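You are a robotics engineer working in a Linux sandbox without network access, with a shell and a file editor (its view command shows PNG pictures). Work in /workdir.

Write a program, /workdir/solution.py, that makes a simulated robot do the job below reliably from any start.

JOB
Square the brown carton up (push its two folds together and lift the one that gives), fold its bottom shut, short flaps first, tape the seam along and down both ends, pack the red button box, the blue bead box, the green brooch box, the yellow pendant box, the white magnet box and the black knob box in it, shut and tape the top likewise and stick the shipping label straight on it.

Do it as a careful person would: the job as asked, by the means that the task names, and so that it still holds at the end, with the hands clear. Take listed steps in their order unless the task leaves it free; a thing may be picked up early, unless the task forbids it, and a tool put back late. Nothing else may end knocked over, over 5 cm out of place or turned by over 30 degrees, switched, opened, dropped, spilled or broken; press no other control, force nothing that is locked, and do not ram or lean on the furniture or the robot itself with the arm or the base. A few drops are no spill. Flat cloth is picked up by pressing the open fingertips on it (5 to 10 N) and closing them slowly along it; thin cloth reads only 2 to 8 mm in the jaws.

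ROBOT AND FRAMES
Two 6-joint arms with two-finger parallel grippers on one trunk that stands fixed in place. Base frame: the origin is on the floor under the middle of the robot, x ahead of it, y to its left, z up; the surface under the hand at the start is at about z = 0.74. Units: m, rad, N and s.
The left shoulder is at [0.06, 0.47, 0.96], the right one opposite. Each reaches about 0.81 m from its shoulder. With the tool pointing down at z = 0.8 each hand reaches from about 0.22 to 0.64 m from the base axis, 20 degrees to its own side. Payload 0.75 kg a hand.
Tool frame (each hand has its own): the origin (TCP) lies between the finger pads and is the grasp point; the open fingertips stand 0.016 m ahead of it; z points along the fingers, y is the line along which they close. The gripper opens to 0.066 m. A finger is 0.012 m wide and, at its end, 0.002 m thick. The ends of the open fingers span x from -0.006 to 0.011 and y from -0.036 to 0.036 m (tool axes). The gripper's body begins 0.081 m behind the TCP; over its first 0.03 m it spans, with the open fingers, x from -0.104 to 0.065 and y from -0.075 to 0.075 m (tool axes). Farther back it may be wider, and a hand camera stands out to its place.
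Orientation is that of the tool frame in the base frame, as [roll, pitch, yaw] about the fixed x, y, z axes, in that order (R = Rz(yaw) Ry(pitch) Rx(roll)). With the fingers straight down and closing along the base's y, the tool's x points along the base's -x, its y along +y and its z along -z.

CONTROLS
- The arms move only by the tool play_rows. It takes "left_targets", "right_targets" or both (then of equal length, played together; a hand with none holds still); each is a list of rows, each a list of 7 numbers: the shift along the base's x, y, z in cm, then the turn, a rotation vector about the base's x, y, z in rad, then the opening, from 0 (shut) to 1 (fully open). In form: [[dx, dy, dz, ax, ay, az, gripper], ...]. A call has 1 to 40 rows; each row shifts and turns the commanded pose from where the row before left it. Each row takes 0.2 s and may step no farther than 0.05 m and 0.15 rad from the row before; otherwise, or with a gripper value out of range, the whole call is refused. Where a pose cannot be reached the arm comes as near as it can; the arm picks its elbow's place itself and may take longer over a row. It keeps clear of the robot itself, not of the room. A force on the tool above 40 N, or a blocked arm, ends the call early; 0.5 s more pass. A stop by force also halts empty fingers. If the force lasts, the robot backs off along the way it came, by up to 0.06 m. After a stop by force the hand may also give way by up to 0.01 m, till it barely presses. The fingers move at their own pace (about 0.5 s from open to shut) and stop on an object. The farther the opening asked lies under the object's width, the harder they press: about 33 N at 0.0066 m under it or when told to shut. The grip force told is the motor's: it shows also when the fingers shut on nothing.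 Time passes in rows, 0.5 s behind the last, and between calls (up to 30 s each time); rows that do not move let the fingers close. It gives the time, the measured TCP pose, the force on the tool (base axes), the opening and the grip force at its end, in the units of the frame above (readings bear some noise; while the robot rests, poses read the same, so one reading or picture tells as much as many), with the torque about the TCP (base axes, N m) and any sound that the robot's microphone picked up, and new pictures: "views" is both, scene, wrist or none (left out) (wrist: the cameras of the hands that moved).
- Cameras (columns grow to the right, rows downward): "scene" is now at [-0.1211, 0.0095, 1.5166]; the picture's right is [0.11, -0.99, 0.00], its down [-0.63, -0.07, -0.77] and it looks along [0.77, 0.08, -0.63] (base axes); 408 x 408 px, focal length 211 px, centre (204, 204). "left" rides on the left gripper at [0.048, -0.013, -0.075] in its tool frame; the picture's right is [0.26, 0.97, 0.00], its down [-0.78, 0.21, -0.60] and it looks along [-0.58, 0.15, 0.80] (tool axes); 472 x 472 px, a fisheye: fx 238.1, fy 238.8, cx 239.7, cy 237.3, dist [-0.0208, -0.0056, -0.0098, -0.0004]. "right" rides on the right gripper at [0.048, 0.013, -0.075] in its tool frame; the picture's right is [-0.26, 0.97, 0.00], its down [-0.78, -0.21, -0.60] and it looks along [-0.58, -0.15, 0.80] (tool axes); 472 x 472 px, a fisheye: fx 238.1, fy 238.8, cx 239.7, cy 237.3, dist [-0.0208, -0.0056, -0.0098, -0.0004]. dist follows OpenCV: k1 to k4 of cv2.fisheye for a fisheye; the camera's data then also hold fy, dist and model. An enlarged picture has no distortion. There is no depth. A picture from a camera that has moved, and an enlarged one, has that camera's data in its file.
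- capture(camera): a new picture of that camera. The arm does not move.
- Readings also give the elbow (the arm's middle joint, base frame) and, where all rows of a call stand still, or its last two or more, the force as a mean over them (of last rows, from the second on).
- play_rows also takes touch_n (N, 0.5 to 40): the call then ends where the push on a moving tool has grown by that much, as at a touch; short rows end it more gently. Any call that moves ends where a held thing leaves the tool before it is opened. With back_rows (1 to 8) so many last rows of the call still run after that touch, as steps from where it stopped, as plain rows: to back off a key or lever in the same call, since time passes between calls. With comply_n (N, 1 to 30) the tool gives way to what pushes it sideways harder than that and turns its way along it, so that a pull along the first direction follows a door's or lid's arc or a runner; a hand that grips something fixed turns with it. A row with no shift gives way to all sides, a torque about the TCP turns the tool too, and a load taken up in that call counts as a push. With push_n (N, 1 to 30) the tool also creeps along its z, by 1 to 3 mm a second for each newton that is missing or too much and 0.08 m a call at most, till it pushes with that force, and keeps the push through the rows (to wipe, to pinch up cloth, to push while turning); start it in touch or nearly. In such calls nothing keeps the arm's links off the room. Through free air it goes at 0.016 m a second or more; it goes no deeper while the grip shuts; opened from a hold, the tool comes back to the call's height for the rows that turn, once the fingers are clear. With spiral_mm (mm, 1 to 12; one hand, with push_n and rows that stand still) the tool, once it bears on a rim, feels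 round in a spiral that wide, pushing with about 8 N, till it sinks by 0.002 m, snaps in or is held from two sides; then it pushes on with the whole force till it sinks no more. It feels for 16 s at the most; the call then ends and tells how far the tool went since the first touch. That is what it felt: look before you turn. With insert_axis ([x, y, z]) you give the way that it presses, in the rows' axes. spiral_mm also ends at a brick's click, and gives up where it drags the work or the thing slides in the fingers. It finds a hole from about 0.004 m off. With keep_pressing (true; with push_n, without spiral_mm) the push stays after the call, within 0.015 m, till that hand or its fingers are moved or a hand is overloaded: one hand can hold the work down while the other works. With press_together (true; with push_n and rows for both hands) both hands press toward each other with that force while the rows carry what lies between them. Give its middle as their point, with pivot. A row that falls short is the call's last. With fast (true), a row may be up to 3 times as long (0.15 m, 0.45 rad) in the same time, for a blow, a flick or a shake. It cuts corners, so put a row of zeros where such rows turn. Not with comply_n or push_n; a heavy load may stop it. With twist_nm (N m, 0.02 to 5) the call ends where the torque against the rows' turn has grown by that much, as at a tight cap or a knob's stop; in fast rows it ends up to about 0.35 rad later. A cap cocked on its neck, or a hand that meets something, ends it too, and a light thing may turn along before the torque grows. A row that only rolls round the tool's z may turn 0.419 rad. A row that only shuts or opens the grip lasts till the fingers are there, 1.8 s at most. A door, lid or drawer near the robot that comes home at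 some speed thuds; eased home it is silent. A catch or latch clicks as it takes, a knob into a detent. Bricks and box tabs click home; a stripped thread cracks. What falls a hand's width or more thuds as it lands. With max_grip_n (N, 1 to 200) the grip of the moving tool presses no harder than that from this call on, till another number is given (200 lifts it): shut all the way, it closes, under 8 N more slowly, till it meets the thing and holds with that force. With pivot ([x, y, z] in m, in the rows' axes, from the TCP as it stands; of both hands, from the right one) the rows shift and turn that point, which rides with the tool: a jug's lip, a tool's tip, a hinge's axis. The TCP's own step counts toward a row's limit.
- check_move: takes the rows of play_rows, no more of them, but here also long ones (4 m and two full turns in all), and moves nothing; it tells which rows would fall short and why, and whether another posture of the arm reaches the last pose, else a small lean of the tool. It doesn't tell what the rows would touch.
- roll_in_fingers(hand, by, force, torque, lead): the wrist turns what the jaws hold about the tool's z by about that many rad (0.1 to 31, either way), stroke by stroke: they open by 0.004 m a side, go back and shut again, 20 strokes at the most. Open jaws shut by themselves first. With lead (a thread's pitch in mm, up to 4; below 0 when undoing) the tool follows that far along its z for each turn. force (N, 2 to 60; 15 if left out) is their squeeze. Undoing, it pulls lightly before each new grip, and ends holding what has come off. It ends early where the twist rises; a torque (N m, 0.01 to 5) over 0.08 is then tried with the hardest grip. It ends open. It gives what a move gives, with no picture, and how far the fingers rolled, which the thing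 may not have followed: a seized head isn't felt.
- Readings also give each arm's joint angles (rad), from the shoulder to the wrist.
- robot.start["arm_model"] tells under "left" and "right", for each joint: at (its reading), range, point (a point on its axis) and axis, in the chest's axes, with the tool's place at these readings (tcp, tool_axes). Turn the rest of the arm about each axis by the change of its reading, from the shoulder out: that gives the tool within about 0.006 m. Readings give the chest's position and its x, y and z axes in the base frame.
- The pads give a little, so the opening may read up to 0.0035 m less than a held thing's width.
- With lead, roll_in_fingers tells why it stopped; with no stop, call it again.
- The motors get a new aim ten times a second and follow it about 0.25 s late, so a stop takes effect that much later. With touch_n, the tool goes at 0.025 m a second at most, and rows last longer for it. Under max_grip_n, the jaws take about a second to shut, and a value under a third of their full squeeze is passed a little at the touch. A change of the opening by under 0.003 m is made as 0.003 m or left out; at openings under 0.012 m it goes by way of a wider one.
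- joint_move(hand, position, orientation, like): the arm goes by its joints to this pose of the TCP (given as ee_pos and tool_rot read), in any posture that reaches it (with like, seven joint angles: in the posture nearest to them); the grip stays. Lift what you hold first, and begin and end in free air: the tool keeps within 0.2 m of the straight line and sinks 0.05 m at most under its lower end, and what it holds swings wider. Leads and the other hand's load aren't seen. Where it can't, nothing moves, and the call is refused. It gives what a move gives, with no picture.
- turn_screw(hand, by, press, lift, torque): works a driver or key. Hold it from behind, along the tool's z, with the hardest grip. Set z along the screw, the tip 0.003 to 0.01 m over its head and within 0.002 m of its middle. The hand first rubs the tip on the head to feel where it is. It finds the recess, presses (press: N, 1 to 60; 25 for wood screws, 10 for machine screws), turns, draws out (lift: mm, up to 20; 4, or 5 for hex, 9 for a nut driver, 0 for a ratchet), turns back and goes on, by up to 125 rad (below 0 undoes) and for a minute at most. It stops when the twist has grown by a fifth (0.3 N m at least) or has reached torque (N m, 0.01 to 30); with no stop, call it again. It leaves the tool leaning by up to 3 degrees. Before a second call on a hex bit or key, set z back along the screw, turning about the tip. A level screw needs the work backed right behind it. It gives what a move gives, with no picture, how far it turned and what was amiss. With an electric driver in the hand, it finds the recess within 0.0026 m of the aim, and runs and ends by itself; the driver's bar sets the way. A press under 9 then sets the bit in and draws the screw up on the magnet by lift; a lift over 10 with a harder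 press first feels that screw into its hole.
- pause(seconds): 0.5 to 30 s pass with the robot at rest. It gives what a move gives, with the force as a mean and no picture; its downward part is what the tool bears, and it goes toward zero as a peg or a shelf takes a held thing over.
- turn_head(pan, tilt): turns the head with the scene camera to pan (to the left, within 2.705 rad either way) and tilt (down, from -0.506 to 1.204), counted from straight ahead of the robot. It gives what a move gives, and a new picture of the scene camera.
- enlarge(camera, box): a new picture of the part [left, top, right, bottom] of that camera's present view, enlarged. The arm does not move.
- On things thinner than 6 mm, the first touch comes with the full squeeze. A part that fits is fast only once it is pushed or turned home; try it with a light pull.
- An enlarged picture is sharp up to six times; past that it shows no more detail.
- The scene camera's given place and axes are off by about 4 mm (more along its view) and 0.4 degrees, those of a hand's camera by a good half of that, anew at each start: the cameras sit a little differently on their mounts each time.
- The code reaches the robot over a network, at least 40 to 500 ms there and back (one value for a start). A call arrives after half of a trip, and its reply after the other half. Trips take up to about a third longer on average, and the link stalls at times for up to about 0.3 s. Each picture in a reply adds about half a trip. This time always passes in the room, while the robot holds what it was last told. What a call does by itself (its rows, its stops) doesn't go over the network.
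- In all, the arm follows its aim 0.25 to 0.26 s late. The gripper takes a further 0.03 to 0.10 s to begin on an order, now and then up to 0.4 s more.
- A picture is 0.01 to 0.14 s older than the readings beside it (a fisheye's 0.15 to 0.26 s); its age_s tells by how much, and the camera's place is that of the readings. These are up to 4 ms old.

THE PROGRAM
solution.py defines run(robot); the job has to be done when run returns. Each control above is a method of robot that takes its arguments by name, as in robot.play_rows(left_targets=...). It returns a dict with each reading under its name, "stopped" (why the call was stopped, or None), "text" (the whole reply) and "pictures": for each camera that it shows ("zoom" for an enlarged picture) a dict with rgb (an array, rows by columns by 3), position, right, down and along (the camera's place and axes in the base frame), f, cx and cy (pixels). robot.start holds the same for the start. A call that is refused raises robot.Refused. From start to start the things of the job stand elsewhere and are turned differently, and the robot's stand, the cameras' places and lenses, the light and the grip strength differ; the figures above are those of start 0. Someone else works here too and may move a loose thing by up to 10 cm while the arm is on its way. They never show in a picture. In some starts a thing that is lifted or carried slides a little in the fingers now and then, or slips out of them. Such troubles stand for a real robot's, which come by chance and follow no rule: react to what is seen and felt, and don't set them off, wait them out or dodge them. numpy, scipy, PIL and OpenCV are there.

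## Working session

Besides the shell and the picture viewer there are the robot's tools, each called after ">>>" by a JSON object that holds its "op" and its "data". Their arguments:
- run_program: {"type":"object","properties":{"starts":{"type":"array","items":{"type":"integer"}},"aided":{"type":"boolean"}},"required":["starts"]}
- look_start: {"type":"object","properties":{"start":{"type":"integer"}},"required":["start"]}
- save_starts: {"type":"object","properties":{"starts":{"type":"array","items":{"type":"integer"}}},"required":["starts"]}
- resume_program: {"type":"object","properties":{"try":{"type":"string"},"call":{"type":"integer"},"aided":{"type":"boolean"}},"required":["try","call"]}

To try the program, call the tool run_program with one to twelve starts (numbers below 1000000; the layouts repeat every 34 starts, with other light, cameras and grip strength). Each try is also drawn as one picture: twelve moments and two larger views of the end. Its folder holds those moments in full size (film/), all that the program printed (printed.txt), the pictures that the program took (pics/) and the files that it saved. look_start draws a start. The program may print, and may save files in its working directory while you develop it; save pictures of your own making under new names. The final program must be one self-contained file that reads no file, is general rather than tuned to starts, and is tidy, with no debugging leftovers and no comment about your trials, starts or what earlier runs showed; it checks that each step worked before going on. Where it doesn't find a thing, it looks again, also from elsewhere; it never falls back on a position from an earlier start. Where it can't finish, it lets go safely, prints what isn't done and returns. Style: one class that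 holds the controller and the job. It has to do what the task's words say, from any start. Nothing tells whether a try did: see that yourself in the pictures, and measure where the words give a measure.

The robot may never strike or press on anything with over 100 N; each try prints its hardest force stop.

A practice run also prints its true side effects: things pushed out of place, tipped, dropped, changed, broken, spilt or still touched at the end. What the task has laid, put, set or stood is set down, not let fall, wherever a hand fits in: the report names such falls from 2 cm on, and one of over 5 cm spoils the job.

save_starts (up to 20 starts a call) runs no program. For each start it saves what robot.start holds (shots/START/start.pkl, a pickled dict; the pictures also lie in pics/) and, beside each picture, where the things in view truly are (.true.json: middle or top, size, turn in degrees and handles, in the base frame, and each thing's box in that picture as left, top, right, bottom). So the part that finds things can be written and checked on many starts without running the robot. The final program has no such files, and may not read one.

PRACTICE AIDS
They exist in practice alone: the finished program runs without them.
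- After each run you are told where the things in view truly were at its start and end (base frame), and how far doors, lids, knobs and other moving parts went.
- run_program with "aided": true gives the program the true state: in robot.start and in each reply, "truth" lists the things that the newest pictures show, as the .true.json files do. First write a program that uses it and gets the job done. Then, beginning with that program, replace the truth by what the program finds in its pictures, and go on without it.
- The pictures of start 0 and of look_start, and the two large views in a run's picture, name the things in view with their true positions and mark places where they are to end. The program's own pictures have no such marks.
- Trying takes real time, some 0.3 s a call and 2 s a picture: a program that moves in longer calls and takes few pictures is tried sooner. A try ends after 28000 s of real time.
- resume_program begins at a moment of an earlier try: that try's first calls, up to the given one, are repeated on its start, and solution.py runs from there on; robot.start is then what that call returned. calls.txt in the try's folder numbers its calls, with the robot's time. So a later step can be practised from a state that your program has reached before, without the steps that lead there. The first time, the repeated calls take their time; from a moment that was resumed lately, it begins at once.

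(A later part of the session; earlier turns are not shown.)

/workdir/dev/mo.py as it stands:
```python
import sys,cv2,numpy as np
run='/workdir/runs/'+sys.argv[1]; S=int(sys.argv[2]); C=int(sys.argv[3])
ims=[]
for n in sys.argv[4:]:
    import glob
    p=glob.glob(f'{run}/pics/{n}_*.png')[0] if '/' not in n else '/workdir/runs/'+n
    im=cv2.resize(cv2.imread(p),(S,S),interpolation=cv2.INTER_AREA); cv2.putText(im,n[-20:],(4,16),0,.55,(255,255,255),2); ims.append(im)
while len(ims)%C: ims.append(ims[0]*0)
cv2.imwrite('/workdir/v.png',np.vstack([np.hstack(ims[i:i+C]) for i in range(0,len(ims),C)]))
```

```bash
cd /workdir && wc -l src/*; cat src/f_job.py | sed -n 481,1000p; cat src/z_tail.py
```

```text
   321 src/a_base.py
   155 src/b_calib.py
   315 src/c_vision.py
   256 src/d_ctl.py
   136 src/e_look.py
   871 src/f_job.py
     4 src/z_tail.py
  2058 total
        self.find_held_gun()
        self.hold_top(0.07, 0, 180, 30)
        self.carton = changed(self.carton, flaps=[90] * 4)
        # The gun swings in from the wrist; stretched out any farther, the shoulder could not raise it again.
        self.move(right=[self.roller_at(-0.135, -0.02, -1, -0.01), self.roller_at(-0.135, -0.06, -1)], step=0.015)
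        self.move(right=self.roller_at(-0.127, -0.049, -2.5), step=0.004)
        self.heard = ''
        twist = self.press_on_wall(-0.088, -0.045, -8, 0, 0.024)
        self.roll((-0.088, -0.032, -8, 0, twist))
        started, self.heard = 'rip' in self.heard, ''
        self.roll((-0.088, -0.004, -8, 0, twist), (-0.09, 0.022, -8))
        self.move(right=self.roller_at(-0.097, 0.018, -8))
        snug = self.width(RIGHT)
        self.roll((-0.097, -0.018, -10, -0.005), (-0.01, -0.018, -12, -0.005))
        # Pressed down, the gun twists and prises the jaws apart, and its roller runs ahead by as much.
        end = 0.093 - 9 * np.clip(self.width(RIGHT) - snug, 0, 0.003)
        self.let_go_of_top()
        self.hold_top(-0.055, 0.057, 102, 47, 0)
        self.roll((0.05, -0.018, -12, -0.005), (end, -0.018, -5, -0.005))
        self.move(right=[self.roller_at(end, 0.018, -5)] + [self.roller_at(0.105, 0.018, t) for t in (15, 35, 59)])
        self.let_go_of_top()
        with suppress(RuntimeError):
            self.find_held_gun()
        self.find_carton()
        self.hold_top(-0.03, 0.01, 120, 35)
        self.arrive(right=[self.roller_at(0.128, 0.015, 59), self.roller_at(0.128, -0.024, 59)], step=0.008)
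        twist = self.press_on_wall(0.109, -0.032, 57, 10, 0.016)
        self.roll((0.109, -0.04, 57, 0, twist))
        whole = 'snap' not in self.heard
        self.roll((0.109, -0.056, 57, 0, twist))
        self.move(right=[self.roller_at(*place) for place in (
            (0.116, -0.054, 57), (0.133, -0.048, 56, -0.03), (0.145, -0.035, 52, -0.09), (0.135, 0.04, 30, -0.13),
            (0.05, 0.1, 0, -0.15))], step=0.015)
        self.let_go_of_top()
        self.travel(right=self.gun_swing()[1])
        self.find_carton()
        if not (started and whole and self.tape_is_on()):
            raise RuntimeError('the tape does not cover the seam and both ends')

    # ------------------------------------------------------------ turning the carton over

    def roll_over(self, spot, depth, height, overhang, hold_at, **outcome):
        """Lift the carton by its end walls and tip it a quarter turn toward the robot, onto a spot.

        Depth and height include the open flaps, which put its middle `overhang` behind that of the walls.
        The hands turn only till the carton tips on by itself."""
        def fingers(angle, off, lift=0.0):
            t = min(1, angle / 50)
            facing = rot_z((self.carton.phi - 90) * (1 - t))
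            start = self.carton.centre + overhang * level_axes(self.carton.phi)[1]
            behind = t * (depth * cos(max(angle, 50)) + height * (1 - sin(max(angle, 50)))) / 2
            middle = (start + t * (spot - start)
                      + vec(behind, 0, TABLE + (depth * sin(angle) + height * cos(angle)) / 2 + lift))
            return [tip(middle + facing @ rot_y(-angle) @ vec(hold_at[0], s * (0.11 + off), hold_at[1]),
                        facing @ rot_y(45 - min(angle, 55)) @ aim(-90 * s, 35, -90 * s), 0) for s in (1, -1)]

        self.approach_carton(lambda: fingers(0, 0.05, 0.04))
        self.arrive(*fingers(0, 0.02))
        self.push(*fingers(0, -0.008), step=0.008, hold=1)
        try:
            self.push_both([fingers(angle, -0.008, 0.015) for angle in (0, 15, 30, 45, 55)])
            self.push_both([fingers(angle, -0.008, (75 - angle) / 5000) for angle in (60, 70, 80, 90)], step=0.008)
            self.move_both([fingers(90, 0.025), fingers(90, 0.06, 0.06)])
        finally:
            self.carton = changed(self.carton, phi=90, **outcome)
        self.find_carton(slack=0.04, theta_slack=3)

    def lay_on_side(self):
        if self.carton.stance == INVERTED:
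            self.shift_carton(self.spot, 90)
            self.roll_over(self.spot, WIDTH, HEIGHT + FLAP + CARD, 0, (0.03, 0.026),
                           stance=LYING, centre=self.spot - vec(FLAP / 2, 0, 0))

    def set_upright(self):
        if self.carton.stance == LYING:
            self.roll_over(self.packing_spot, HEIGHT + FLAP + CARD, WIDTH, FLAP / 2, (-0.004, 0.045),
                           stance=UPRIGHT, centre=self.packing_spot, theta=180 - self.carton.theta, flaps=[0] * 4)

    # ------------------------------------------------------------ packing

    def spread_flaps(self):
        """Bend the long flaps outward to make room for the hand."""
        def fingers(angle, radius, off=0.0):
            return [tip(self.on_flap(flap, -angle, radius, -2 * CARD - off), aim(self.carton.phi + heading, 30), 0)
                    for flap, heading in ((FAR_FLAP, 180), (NEAR_FLAP, 0))]

        self.shift_carton(self.packing_spot, 90)
        self.approach_carton(lambda: fingers(0, 0.12, 0.018))
        self.arrive(*fingers(0, 0.055, 0.018))
        self.push_both([fingers(angle, 0.055 - angle / 9000) for angle in np.linspace(0, 85, 7)])
        self.move_both([fingers(60, 0.05), fingers(34, 0.05, 0.005), fingers(20, 0.05, 0.02), fingers(0, 0.12, 0.018)])
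        self.carton = changed(self.carton, flaps=[-33, 0, -33, 0])
        self.step_aside(LEFT, RIGHT)
        self.find_carton(flap_slack=35)
        if max(self.carton.flaps[NEAR_FLAP], self.carton.flaps[FAR_FLAP]) > -20:
            raise RuntimeError('the long flaps do not stay spread')

    def way_to_box(self, box, heading):
        """Waypoints down to a grip on a box that leans as near a heading as there is room for, or None."""
        headings = sorted((abs(wrap(heading_of(side) - heading - 90)) + 200 * abs(side[2]), heading_of(side) - 90)
                          for side in (*axes_of(box).T, *-axes_of(box).T) if abs(side[2]) < 0.6)
        obstacles, best, best_fitness = self.obstacles(but=box), None, 0
        for slant, (lean, aside), (_, toward) in product(
                (0, 0.5, 1), ((20, 0), (5, 0), (40, 0), (20, 20), (20, -20)), headings):
            tool = aim(toward, lean) @ rot_x(aside)
            out = unit((1 - slant) * UP - slant * tool[:, 2])
            way = [(box.centre + 0.011 * UP + distance * out, tool, 1) for distance in (0.12, 0.07, 0.035, 0.015, 0)]
            fitness = min(self.fitness(LEFT, waypoint, obstacles) for waypoint in way)
            if fitness > 0.7:
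                return way
            if fitness > best_fitness:
                best, best_fitness = way, fitness
        return best

    def pick_box(self, box, heading):
        def way():
            if not (waypoints := self.way_to_box(box, heading)):
                raise RuntimeError(f'the hand cannot get at the {box.name}')
            return waypoints

        box.lost_at = box.centre
        self.approach(box, LEFT, lambda: way()[1])
        high, _, near, _, grip = way()
        self.arrive(left=near)
        self.move(left=grip, step=0.006)
        self.grip(LEFT, 0, force=15)
        self.check_held(box)
        position, tool = self.pose(LEFT)
        box.lost_at, box.home = None, box.home or (position, tool)
        self.held_box, self.arms[LEFT].load = box, placed(blocks_of(box), -position @ tool, tool.T)
        self.move(left=(high[0], None, None))
        self.check_held(box)

    def check_held(self, box):
        if not 0.028 < self.width(LEFT) < 0.058:
            raise RuntimeError(f'the {box.name} is not in the hand')

    def let_go_of_box(self):
        self.held_box, self.arms[LEFT].load = None, []
        self.grip(LEFT, 1)

    def put_box_back(self):
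        position, tool = self.held_box.home
        self.travel(left=(position + 0.07 * UP, tool, None))
        self.push(left=(position + 0.004 * UP, None, None))
        self.held_box.lost_at = position
        self.let_go_of_box()
        self.move(left=(position + 0.1 * UP, None, None))

    def in_carton(self, box):
        """The box as the carton's frame has it, or None if it lies outside."""
        box = placed_thing(box, -self.carton.centre @ rot_z(self.carton.phi), -self.carton.phi)
        return box if (np.abs(box.centre[:2]) < (LENGTH / 2, WIDTH / 2)).all() else None

    def note_packed(self, box):
        self.packed.append(self.in_carton(box))
        self.boxes = [other for other in self.boxes if other.name != box.name]

    def filling(self, slot):
        """How high a place in the carton is filled; of two places as high, the more evenly filled is less."""
        heights = [z for box in self.packed for x, y, z in skin(blocks_of(box), 0.006)
                   if max(abs(x - COLUMN * slot[0]), abs(y + ROW * slot[1])) < 0.024]
        return round((max(heights, default=TABLE) - TABLE) / 0.02), -len(heights)

    def retake_box(self, box, heading):
        """Take up a box that has slipped into the carton; if the hand cannot, the box stays there."""
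        try:
            self.pick_box(box, heading)
        except RuntimeError:
            self.free_hands()
            self.find_carton()
        if not self.held_box:
            self.find_fallen(box, LEFT)
            if self.in_carton(box):
                print(f'The {box.name} slipped into the carton and lies there as it fell.')
                self.note_packed(box)

    def fetch_box(self, heading):
        """Take the first box that the hand can get at; the carton is slid aside if it leaves no room."""
        for box in (box for box in self.boxes if box.lost_at is not None):
            self.find_fallen(box, LEFT)
            if self.in_carton(box):
                return self.retake_box(box, heading)
        self.shift_carton(self.packing_spot, 90, 2.5)
        if not any(self.way_to_box(box, heading) for box in self.boxes):
            self.shift_carton(vec(self.packing_spot[0], *self.spot[1:]), 90)
        self.pick_box(next((box for box in self.boxes if self.way_to_box(box, heading)), self.boxes[0]), heading)

    def stow_box(self, column, row):
        """Set the held box down in the carton; the hand leans clear of the flaps, as far as the arm reaches."""
        def slot(rise, high=False):
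            u, v = level_axes(self.carton.phi)
            leaning = turned(np.radians((11 if high else 22) * column) * v)
            tools = [leaning @ aim(self.carton.phi - 180 + 90 * row, lean)
                     for lean in range(5 if high and row < 0 else 20, -20, -3)]
            place = (self.carton.centre + (COLUMN - 0.16 * rise) * column * u + (ROW - 0.003 * (rise > 0)) * row * v
                     + (TABLE + 0.038 + 0.0077 * abs(column) + rise) * UP)
            return place, max(tools, key=lambda axes: min(0.35, self.ease_at(LEFT, place, axes))), None

        self.approach_carton(lambda: (slot(0.175, high=True), None))
        self.arrive(left=slot(0.08))
        for rise in (0.03, 0.015, 0):
            self.push(left=slot(rise))
            if self.pose(LEFT)[0][2] > slot(rise)[0][2] + 0.012:
                break
        self.check_held(self.held_box)
        floor = TABLE + 2 * CARD + self.pose(LEFT)[0][2] - slot(0)[0][2]
        self.note_packed(resting(loose(self.held_box.name, slot(0)[0], self.carton.phi), floor))
        self.let_go_of_box()
        self.move(left=[slot(0.06), slot(0.175, high=True)], step=0.02)

    def pack_box(self):
        waiting, (column, row) = len(self.boxes), min(SLOTS, key=self.filling)
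        for _ in range(4):
            if len(self.boxes) < max(waiting, 1):
                return
            if not self.held_box:
                self.fetch_box(45 * row - 45)
            if self.held_box and self.carton_at(self.packing_spot, 90, 2.5):
                self.stow_box(column, row)
            elif self.held_box:
                self.put_box_back()
        raise RuntimeError('a box does not get into the carton')

    def straighten_flaps(self):
        """Bring both long flaps upright; the right hand keeps hold of the far one."""
        def fingers(spread, height, opening):
            u, v = level_axes(self.carton.phi)
            return [(self.carton.centre + s * (0.015 + height / 2) * u + (RIM[self.carton.stance] + height) * UP
                     - s * (WIDTH / 2 - 0.052 * spread * sin(self.carton.flaps[flap])) * v,
                     aim(self.carton.phi + 90 + 90 * s, 30), opening) for s, flap in ((1, NEAR_FLAP), (-1, FAR_FLAP))]

        self.shift_carton(self.spot if self.carton.stance == INVERTED else self.packing_spot, 90, 1.7)
        self.approach_carton(lambda: fingers(1, 0.13, 0.85))
        self.arrive(*fingers(1, 0.1, 0.85))
        self.push_both([fingers(1, 0.053, 0.85), fingers(0.55, 0.051, 0.4), fingers(0, 0.05, 0)], step=0.01)
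        for hand in SIDE:
            self.pinch_card(hand)
        self.grip(LEFT, 0.7)
        self.move(left=fingers(0.2, 0.13, 0.7)[0])
        self.find_carton(flaps=list(np.minimum(self.carton.flaps * vec(0.4, 1, 0, 1), 57)), flap_slack=15)

    # ------------------------------------------------------------ labelling

    @staticmethod
    def at_label_corner(centre, phi, back=0.0, opening=0.0):
        tool = aim(phi + 70, 78, 90)
        return centre + rot_z(phi) @ vec(-0.052, -0.03, 0) - back * tool[:, 2], tool, opening

    def fetch_label(self):
        """Pinch the label by a free corner and pull it off its feeder."""
        def corner(out, up, *more):
            centre = self.label.centre + rot_z(self.label.phi) @ vec(-out, 0, up)
            return self.at_label_corner(centre, self.label.phi, *more)

        self.shift_carton(vec(0.415, *self.spot[1:]), LABELLING_HEADING)
        self.approach(self.label, RIGHT, lambda: corner(0, 0.01, 0.07, 0.3))
        self.arrive(right=corner(0, 0, 0.04, 0.3))
        self.arrive(right=corner(0, 0, 0, 0.3), step=0.01)
        self.grip(RIGHT, 0)
        self.move(right=[corner(0.04, 0.012), corner(0.07, 0.07)], step=0.01)
        self.move(right=corner(0.04, 0.17))
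        if fit_loose(self.scene_look(self.label.centre, 0.15), self.label, 0.004):
            raise RuntimeError('the label stays on its feeder')
        self.arms[RIGHT].load = [block((-0.01, -0.001, 0), (0.01, 0.001, 0.02))]

    def lay_label(self):
        """Lay the label lengthwise on the top, far end first, and hold it down while the fingers leave it.

        The hand makes up for however far the label has turned in the fingers."""
        def over_carton(along, height, turn=0.0):
            position, tool, _ = self.at_label_corner(self.on_top(along, LABEL_ASIDE, height), self.carton.phi - 180)
            return position, rot_z(-turn) @ tool, 0

        if self.arms[RIGHT].load:
            # The forearm rolls over on the way, which swings the label down.
            self.travel(right=(vec(0.42, -0.4, 1.12), aim(10, 40, -80), 0))
            self.approach_carton(lambda: (None, over_carton(-0.01, 0.13)))
            self.arrive(right=over_carton(-0.01, 0.08))
            view = self.scene_view(self.on_top(0, 0, 0.06), 0.17)
            askew = fit_held_label(view, *self.pose(RIGHT), self.carton.phi - 180)
            self.arrive(right=over_carton(-0.01, 0.07, askew))
            self.move(right=[over_carton(-0.008, 0.04, askew), over_carton(0, 0.008, askew)], step=0.006)
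            self.arms[RIGHT].load = []
            spot = self.on_top(-0.02, LABEL_ASIDE, 0)
            self.travel(left=self.dabbing(spot, 0.05))
            self.push(left=self.dabbing(spot, -0.008), step=0.008)
            self.withdraw(RIGHT, 0.2, 0.04)
            self.move(right=(self.arms[RIGHT].position + 0.08 * UP, None, None))
            self.move(left=self.dabbing(spot, 0.05))

    def dabbing(self, point, height):
        return tip(point + height * UP, aim(self.carton.phi + 120, 30), 0)

    def label_on_top(self):
        self.step_aside(LEFT, RIGHT)
        self.find_carton()
        expected = loose(LABEL, self.on_top(0, LABEL_ASIDE, 0), self.carton.phi)
        label = fit_loose(self.scene_look(expected.centre, 0.16), expected, 0.07)
        if not label:
            raise RuntimeError('the label is not on the carton')
        return label

    def dab_label(self):
        label = self.label_on_top()
        spots = [label.centre + rot_z(label.phi) @ vec(along, aside, 0)
                 for along, aside in ((0.015, 0), (0.042, 0.022), (0.042, -0.022), (-0.042, -0.022), (-0.042, 0.022))]
        self.travel(left=self.dabbing(spots[0], 0.05))
        for spot in spots:
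            self.push(left=[self.dabbing(spot, height) for height in (0.02, -0.008, -0.008, 0.02)], step=0.01)
        self.move(left=self.dabbing(spots[-1], 0.05))
        if abs(wrap(self.label_on_top().phi - self.carton.phi, 180)) > 8:
            raise RuntimeError('the label sits crooked')

    # ------------------------------------------------------------ the job

    def way_out(self, hand):
        """Up, unless an empty hand gets much clearer of the things by drawing back along its fingers."""
        arm, obstacles = self.arms[hand], self.obstacles()
        up, back = (sum(self.fitness(hand, (arm.position + distance * way, arm.axes, arm.opening), obstacles, 0.015)
                        for distance in (0.03, 0.06, 0.09)) for way in (UP, -arm.axes[:, 2]))
        return -arm.axes[:, 2] if back > up + 0.8 and not arm.load else UP

    def free_hands(self):
        """Lift the hands off their work; they keep what they still carry."""
        for hand, arm in self.arms.items():
            with suppress(RuntimeError):
                self.push(**{hand: (*self.pose(hand), None)})
            if self.width(hand) < 0.015 and (self.held_box if hand == LEFT else self.held_gun):
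                self.note_loss(hand)
            with suppress(RuntimeError):
                if not arm.load:
                    self.grip(hand, min(1, self.width(hand) / FULL_OPENING + 0.3))
            for shift in (0.09 * self.way_out(hand), 0.08 * arm.laden * self.inward(hand)):
                with suppress(RuntimeError):
                    self.move(**{hand: (arm.position + shift, None, None)}, step=0.015)
        for hand in SIDE:
            with suppress(RuntimeError):
                self.step_aside(hand)

    def note_loss(self, hand):
        if hand == LEFT:
            self.held_box.lost_at = self.pose(hand)[0]
            self.held_box, self.arms[hand].load = None, []
        else:
            self.gun.lost_at = self.pose(hand)[0]
            self.note_held_gun(None)

    def attempt(self, action, tries=6):
        """Do an action; after a mishap free the hands, see how the carton stands now and try again."""
        for tries_left in reversed(range(tries)):
            before = self.carton
            try:
                return action()
            except RuntimeError:
                self.free_hands()
                if not tries_left:
                    raise
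            if before:
                self.seek_carton(self.carton, before)

    def steps(self):
        """Each part of the job with its actions."""
        taping = [self.lay_tape, self.return_gun]
        return [('find the things', [self.calibrate, self.survey]),
                ('square the carton up', [self.square_up]),
                ('fold the bottom shut', [self.stand_up, self.shut_end]),
                ('tape the bottom', taping),
                ('turn the carton over', [self.lay_on_side, self.set_upright, self.spread_flaps]),
                ('pack all the boxes', [self.pack_box] * len(BOXES)),
                ('fold the top shut', [self.shut_end]),
                ('tape the top', taping),
                ('stick the label on', [self.fetch_label, self.lay_label, self.dab_label])]

    def put_things_back(self):
        if self.held_gun:
            self.return_gun()
        if self.held_box:
            self.put_box_back()

    def do_job(self):
        steps = self.steps()
        try:
            while steps:
                for action in steps[0][1]:
                    self.attempt(action)
                del steps[0]
        except (RuntimeError, self.robot.Refused) as error:
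            print(f'Stopped: {error}. Not done: {"; ".join(name for name, _ in steps)}.')
            with suppress(RuntimeError, self.robot.Refused):
                self.attempt(self.put_things_back)


def run(robot):
    CartonPacker(robot).do_job()
```

```bash
cd /workdir && cat > dev/allz.py <<'E'
import sys,glob,cv2,numpy as np,os
run='/workdir/runs/'+sys.argv[1]; lo=int(sys.argv[2]); hi=int(sys.argv[3]); S=int(sys.argv[4]) if len(sys.argv)>4 else 130
n=lambda p:int(os.path.basename(p).split('_')[0])
P=[p for p in sorted(glob.glob(run+'/pics/*.png'),key=n) if lo<=n(p)<=hi]
C=1320//S
ims=[]
for p in P:
    im=cv2.resize(cv2.imread(p),(S,S),interpolation=cv2.INTER_AREA); cv2.putText(im,str(n(p)),(2,13),0,.45,(255,255,255),2); ims.append(im)
ims+= [ims[0]*0]*(-len(ims)%C)
cv2.imwrite('/workdir/v.png',np.vstack([np.hstack(ims[i:i+C]) for i in range(0,len(ims),C)]))
E
python3 dev/allz.py 105_start239 130 700 120
```

```text
(no output)
```

View /workdir/v.png

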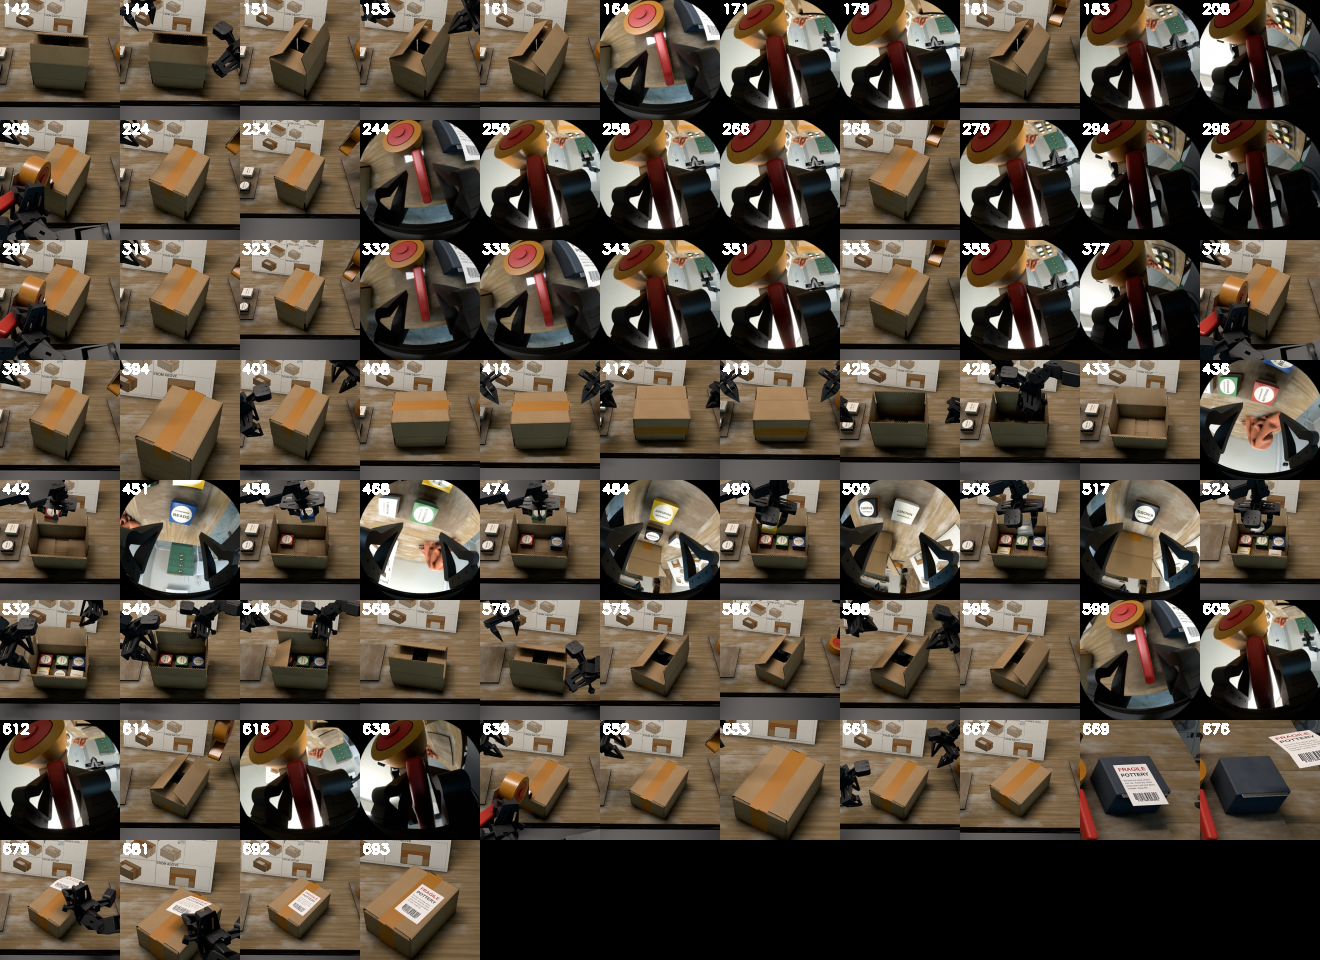

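```bash
cd /workdir && python3 dev/mo.py 105_start239 330 4 224 313 394 419 && cp v.png v1.png && python3 dev/allz.py 105_start243 130 700 120
```

```text
(no output)
```

View /workdir/v1.png

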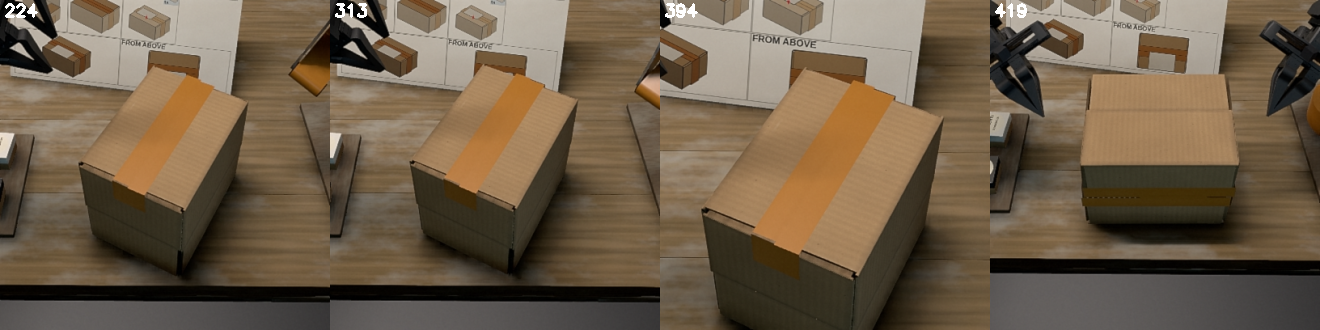

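View /workdir/v.png

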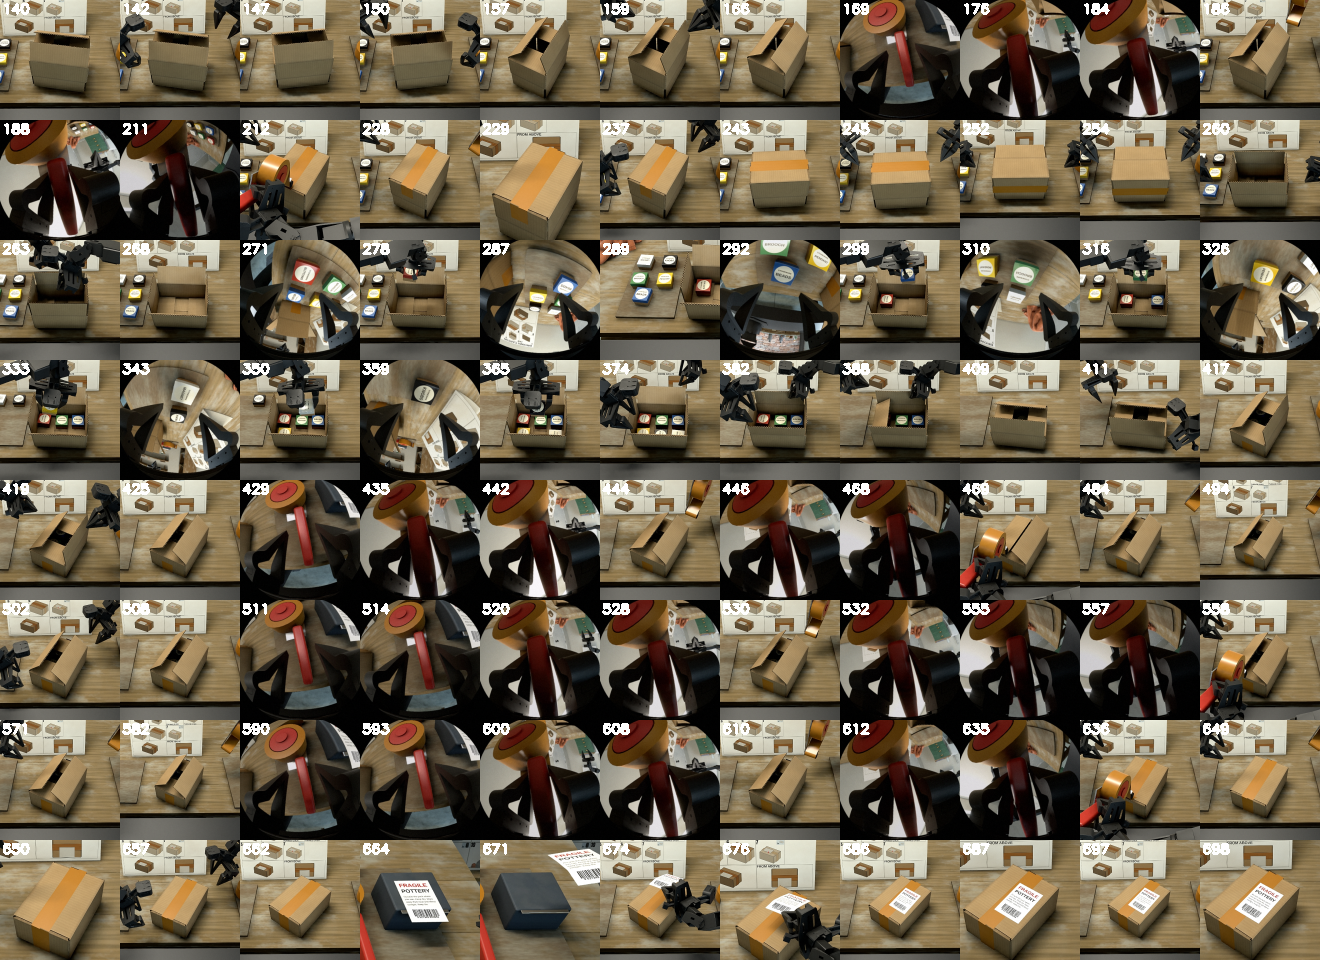

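```bash
cd /workdir && python3 dev/mo.py 105_start243 330 4 444 446 468 469 530 532 557 558 610 612 635 636 && cat src/e_look.py | sed -n 75,136p; sed -n 1,256p src/d_ctl.py | grep -n "def " 
```

```text
    def accept_carton(self, fits):
        best = max(fits, key=lambda fit: fit.quality)
        if best.quality > 0.13:
            self.carton = best
        return self.carton is best

    def seek_carton(self, *guesses):
        """Look all round for a carton like one of the guesses, if need be from the hands too."""
        for hand in (None, LEFT, RIGHT):
            if hand:
                self.step_aside(hand)
            view = self.hand_look(hand) if hand else self.scene_look(guesses[0].centre + 0.8 * UP, 0.3)
            fits = []
            for guess in guesses:
                loose, lying = min(guess.flaps) < 90, guess.stance == LYING
                skew = {LYING: 90, INVERTED: 30, UPRIGHT: 0}[guess.stance]
                fits.append(fit_carton(view, guess, 0.15, loose * skew, 50 * (loose and not lying)))
            if self.accept_carton(fits):
                return
        raise RuntimeError('the carton cannot be found')

    def approach_carton(self, waypoints):
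        """Travel to waypoints(), which go by the carton's place, again if it is moved meanwhile."""
        for _ in range(3):
            self.travel(*waypoints())
            before = self.carton
            self.find_carton()
            if same_place(self.carton, before):
                return
        raise RuntimeError('the carton does not stay put')

    def find_held_gun(self):
        for _ in range(2):
            held = fit_held_gun(with_edges(self.hand_view(RIGHT), []), *self.pose(RIGHT))
            if held:
                return self.note_held_gun(held)
        raise RuntimeError('the tape gun does not show in the hand')

    def survey(self):
        """Find the gun, which tells how the table stands to the robot, and from it the rest."""
        def sought(name, hand, *place):
            return self.find(loose(name, vec(*place)), hand, 0.21)

        self.gun = sought(GUN, RIGHT, 0.48, -0.28, BOARD + GUN_HALF_HEIGHT)
        x, y, _ = self.gun.centre
        leaflet = block((x + 0.23, y, TABLE), (x + 0.4, y + 0.65, 1.0))
        self.room = ROOM + [leaflet]
        self.label = sought(LABEL, RIGHT, x, y - 0.15, FEEDER)
        self.boxes = [sought(name, LEFT, x - 0.02, y + 0.66, BOARD + BOX_HALF[2]) for name in BOXES]
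        self.seek_carton(SimpleNamespace(stance=LYING, centre=vec(0.44, y + 0.3, 0), phi=90, theta=FLAT, flaps=[0] * 4))

    def tape_is_on(self):
        """Whether the seam and the near end show the tape's colour, which has less blue than the card's."""
        path = ([(along, 0) for along in np.linspace(-0.095, 0.105, 30)]
                + [(0.109, height) for height in np.linspace(-0.004, -0.026, 8)])
        points = [[self.on_top(along, aside, height) for aside in (-0.055, 0.055, -0.006, 0, 0.006)]
                  for along, height in path]
        colours = colours_at(self.scene_view(self.on_top(0, 0, -0.02), 0.16), np.array(points))
        blue = colours[..., 2] / colours[..., 0]
        return (blue[:, 2:].mean(1) > 0.82 * blue[:, :2].mean(1)).sum() <= 2

6:    def __init__(self, robot):
22:    def read_joints(self, hand):
29:    def joints(self, hand):
32:    def pose(self, hand):
35:    def width(self, hand):
38:    def short_by(self, hand):
41:    def inward(self, hand):
44:    def take_over(self, hand):
51:    def play(self, paths, touching=(), **options):
71:    def eased(self, paths):
79:    def next_row(arm, q, opening):
88:    def move(self, left=None, right=None, step=0.025, turn=0.09, hold=0, touching=(), **options):
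108:    def push(self, left=None, right=None, step=0.012, **options):
111:    def move_both(self, pairs, **options):
114:    def push_both(self, pairs, **options):
117:    def arrive(self, left=None, right=None, **options):
124:    def grip(self, hand, opening, force=200):
127:    def withdraw(self, hand, opening, distance=0.07):
133:    def things(self, but=None):
139:    def obstacles(self, but=None):
142:    def room_at(self, postures, obstacles):
149:    def joint_line(self, stops):
158:    def clear_route(self, first, goals):
160:        def postures(poses, lift=0.0, aside=0.0):
182:    def travel(self, left=None, right=None):
192:    def ease_at(self, hand, position, axes):
199:    def fitness(self, hand, waypoint, obstacles, room=0.006):
205:    def step_aside(self, *hands):
210:    def park(self, *hands):
214:    def wait_at(self, places):
221:    def scene_view(self, point, radius):
229:    def hand_view(self, hand):
234:    def calibrate(self):
```

View /workdir/v.png

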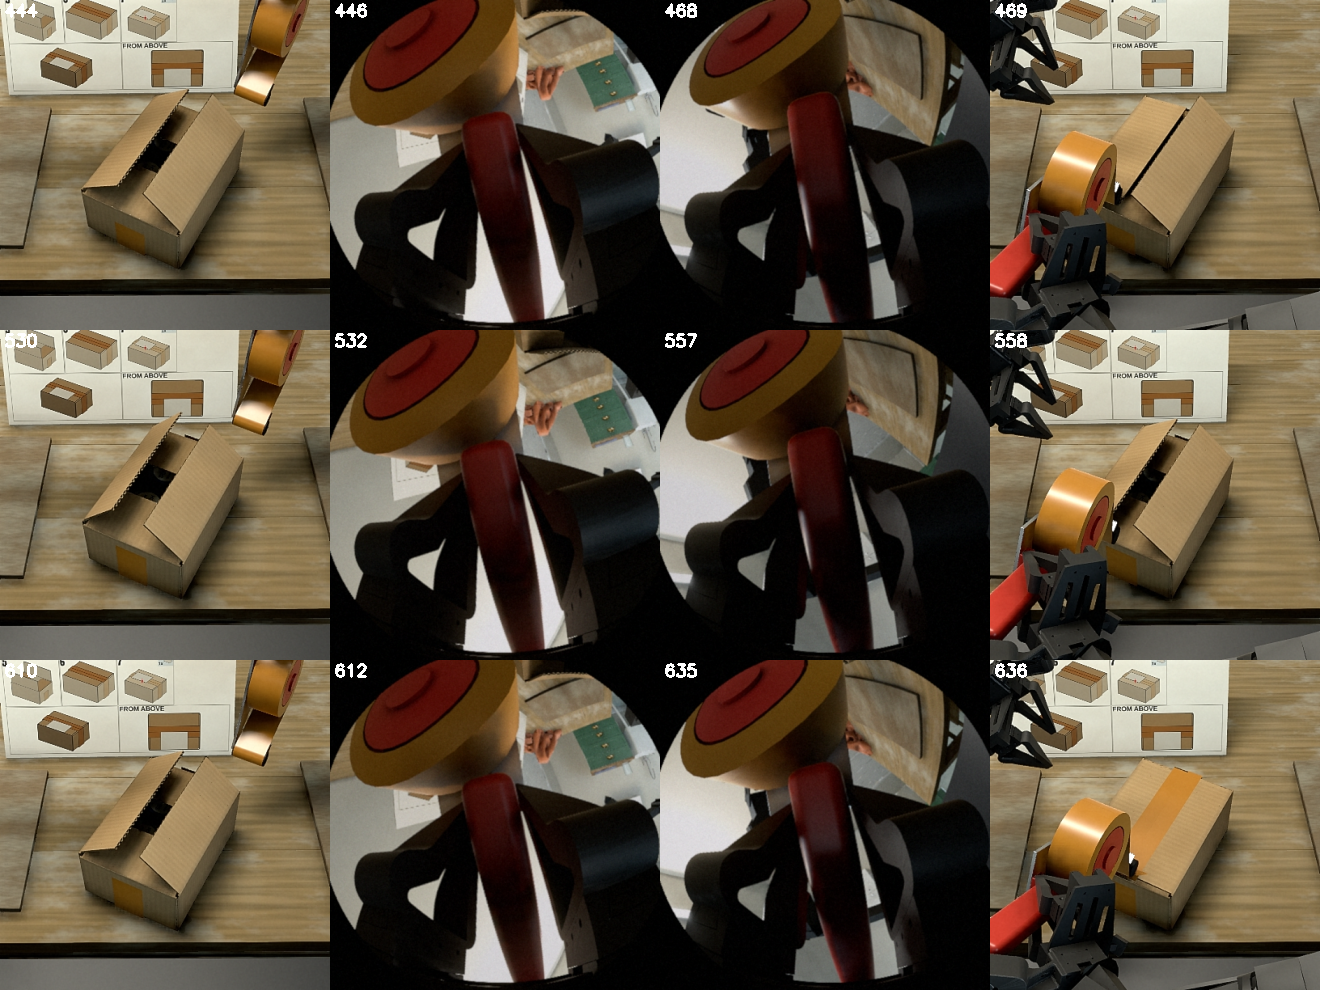

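```bash
cd /workdir && python3 dev/allz.py 105_start240 60 700 100 && cp v.png v1.png; ls runs/105_start241/pics/*.png | sed 's/.*\///' | sort -n | awk -F_ '$1>200 && $1<300' | tr '\n' ' '; cat mk.sh; cat dev/lg.py; ls dev | tr '\n' ' '
```

```text
201_right.png 202_zoom.png 217_zoom.png 218_zoom.png 226_zoom.png 232_zoom.png 234_zoom.png 241_zoom.png 243_zoom.png 250_zoom.png 253_zoom.png 258_zoom.png 260_zoom.png 267_zoom.png 270_left.png 277_zoom.png 286_left.png 293_zoom.png #!/bin/bash
# ./mk.sh "LAST=3; RESUME='066_start4'; FIRST=2"   -> dev build ; ./mk.sh final -> real program
cd /workdir
if [ "$1" = final ]; then cat src/*.py > solution.py; else cat src/*.py dev/wrap.py > solution.py; echo "$1" >> solution.py; shift; for f in "$@"; do cat $f >> solution.py; done; fi
python3 -m py_compile solution.py
"""python3 dev/lg.py RUN [t0 t1]: odd lines only, or all lines in a time span"""
import sys,re,numpy as np
for l in open(f'/workdir/runs/{sys.argv[1]}/log.txt'):
    t=int(l.split()[0][1:]); l=re.sub(r'\[ +','[',re.sub(r' +',' ',l.rstrip()))
    if len(sys.argv)>2:
        if int(sys.argv[2])<=t<=int(sys.argv[3]): print(l[:170])
        continue
    nums=lambda k:[np.linalg.norm([float(x) for x in m.split()]) for m in re.findall(k+r'\[([-\d ]+)\]',l)] or [0]
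    free=not re.search('/(push|roll|grip)',l)
    if max(nums(' F'))>(19 if free else 26) or max(nums(' e'))>(9 if free else 31 if 'roll' in l else 21) or max(nums('off '))>14 or re.search('STOP|FAIL|FALLEN|PLAN|SLIP|LABEL|END|RETRY|thud',l): print(l[:170])
allz.py body.py cal.py calib.py dims.py dv.py e1.py e10.py e11.py e12.py e13.py e14.py e15.py e16.py e17.py e18.py e19.py e2.py e20.py e21.py e22.py e23.py e24.py e25.py e26.py e27.py e28.py e29.py e3.py e30.py e31.py e32.py e33.py e34.py e35.py e4.py e5.py e6.py e7.py e8.py e9.py ev.py ev2.py fin.py fitcal.py fold.py fr.py fr2.py gv.py k2.py k3.py k4.py k5.py kin.py lb.py lg.py lib.py mkposes.py mo.py mock.py mock2.py p1.py p10.py p11.py p12.py p13.py p14.py p15.py p16.py p17.py p18.py p19.py p2.py p20.py p21.py p3.py p4.py p5.py p6.py p7.py p8.py p9.py poses.py q1.py rect.py selposes.py sq.py sub.py t1.py t10.py t11.py t12.py t2.py t3.py t4.py t5.py t6.py t7.py t8.py t9.py tcal.py tcal2.py tl.py tp.py vis.py wrap.py x1.py x10.npy x14.npy x16.npy x2.npy x2.py x3.py x4.npy x4.py x5.py 
```

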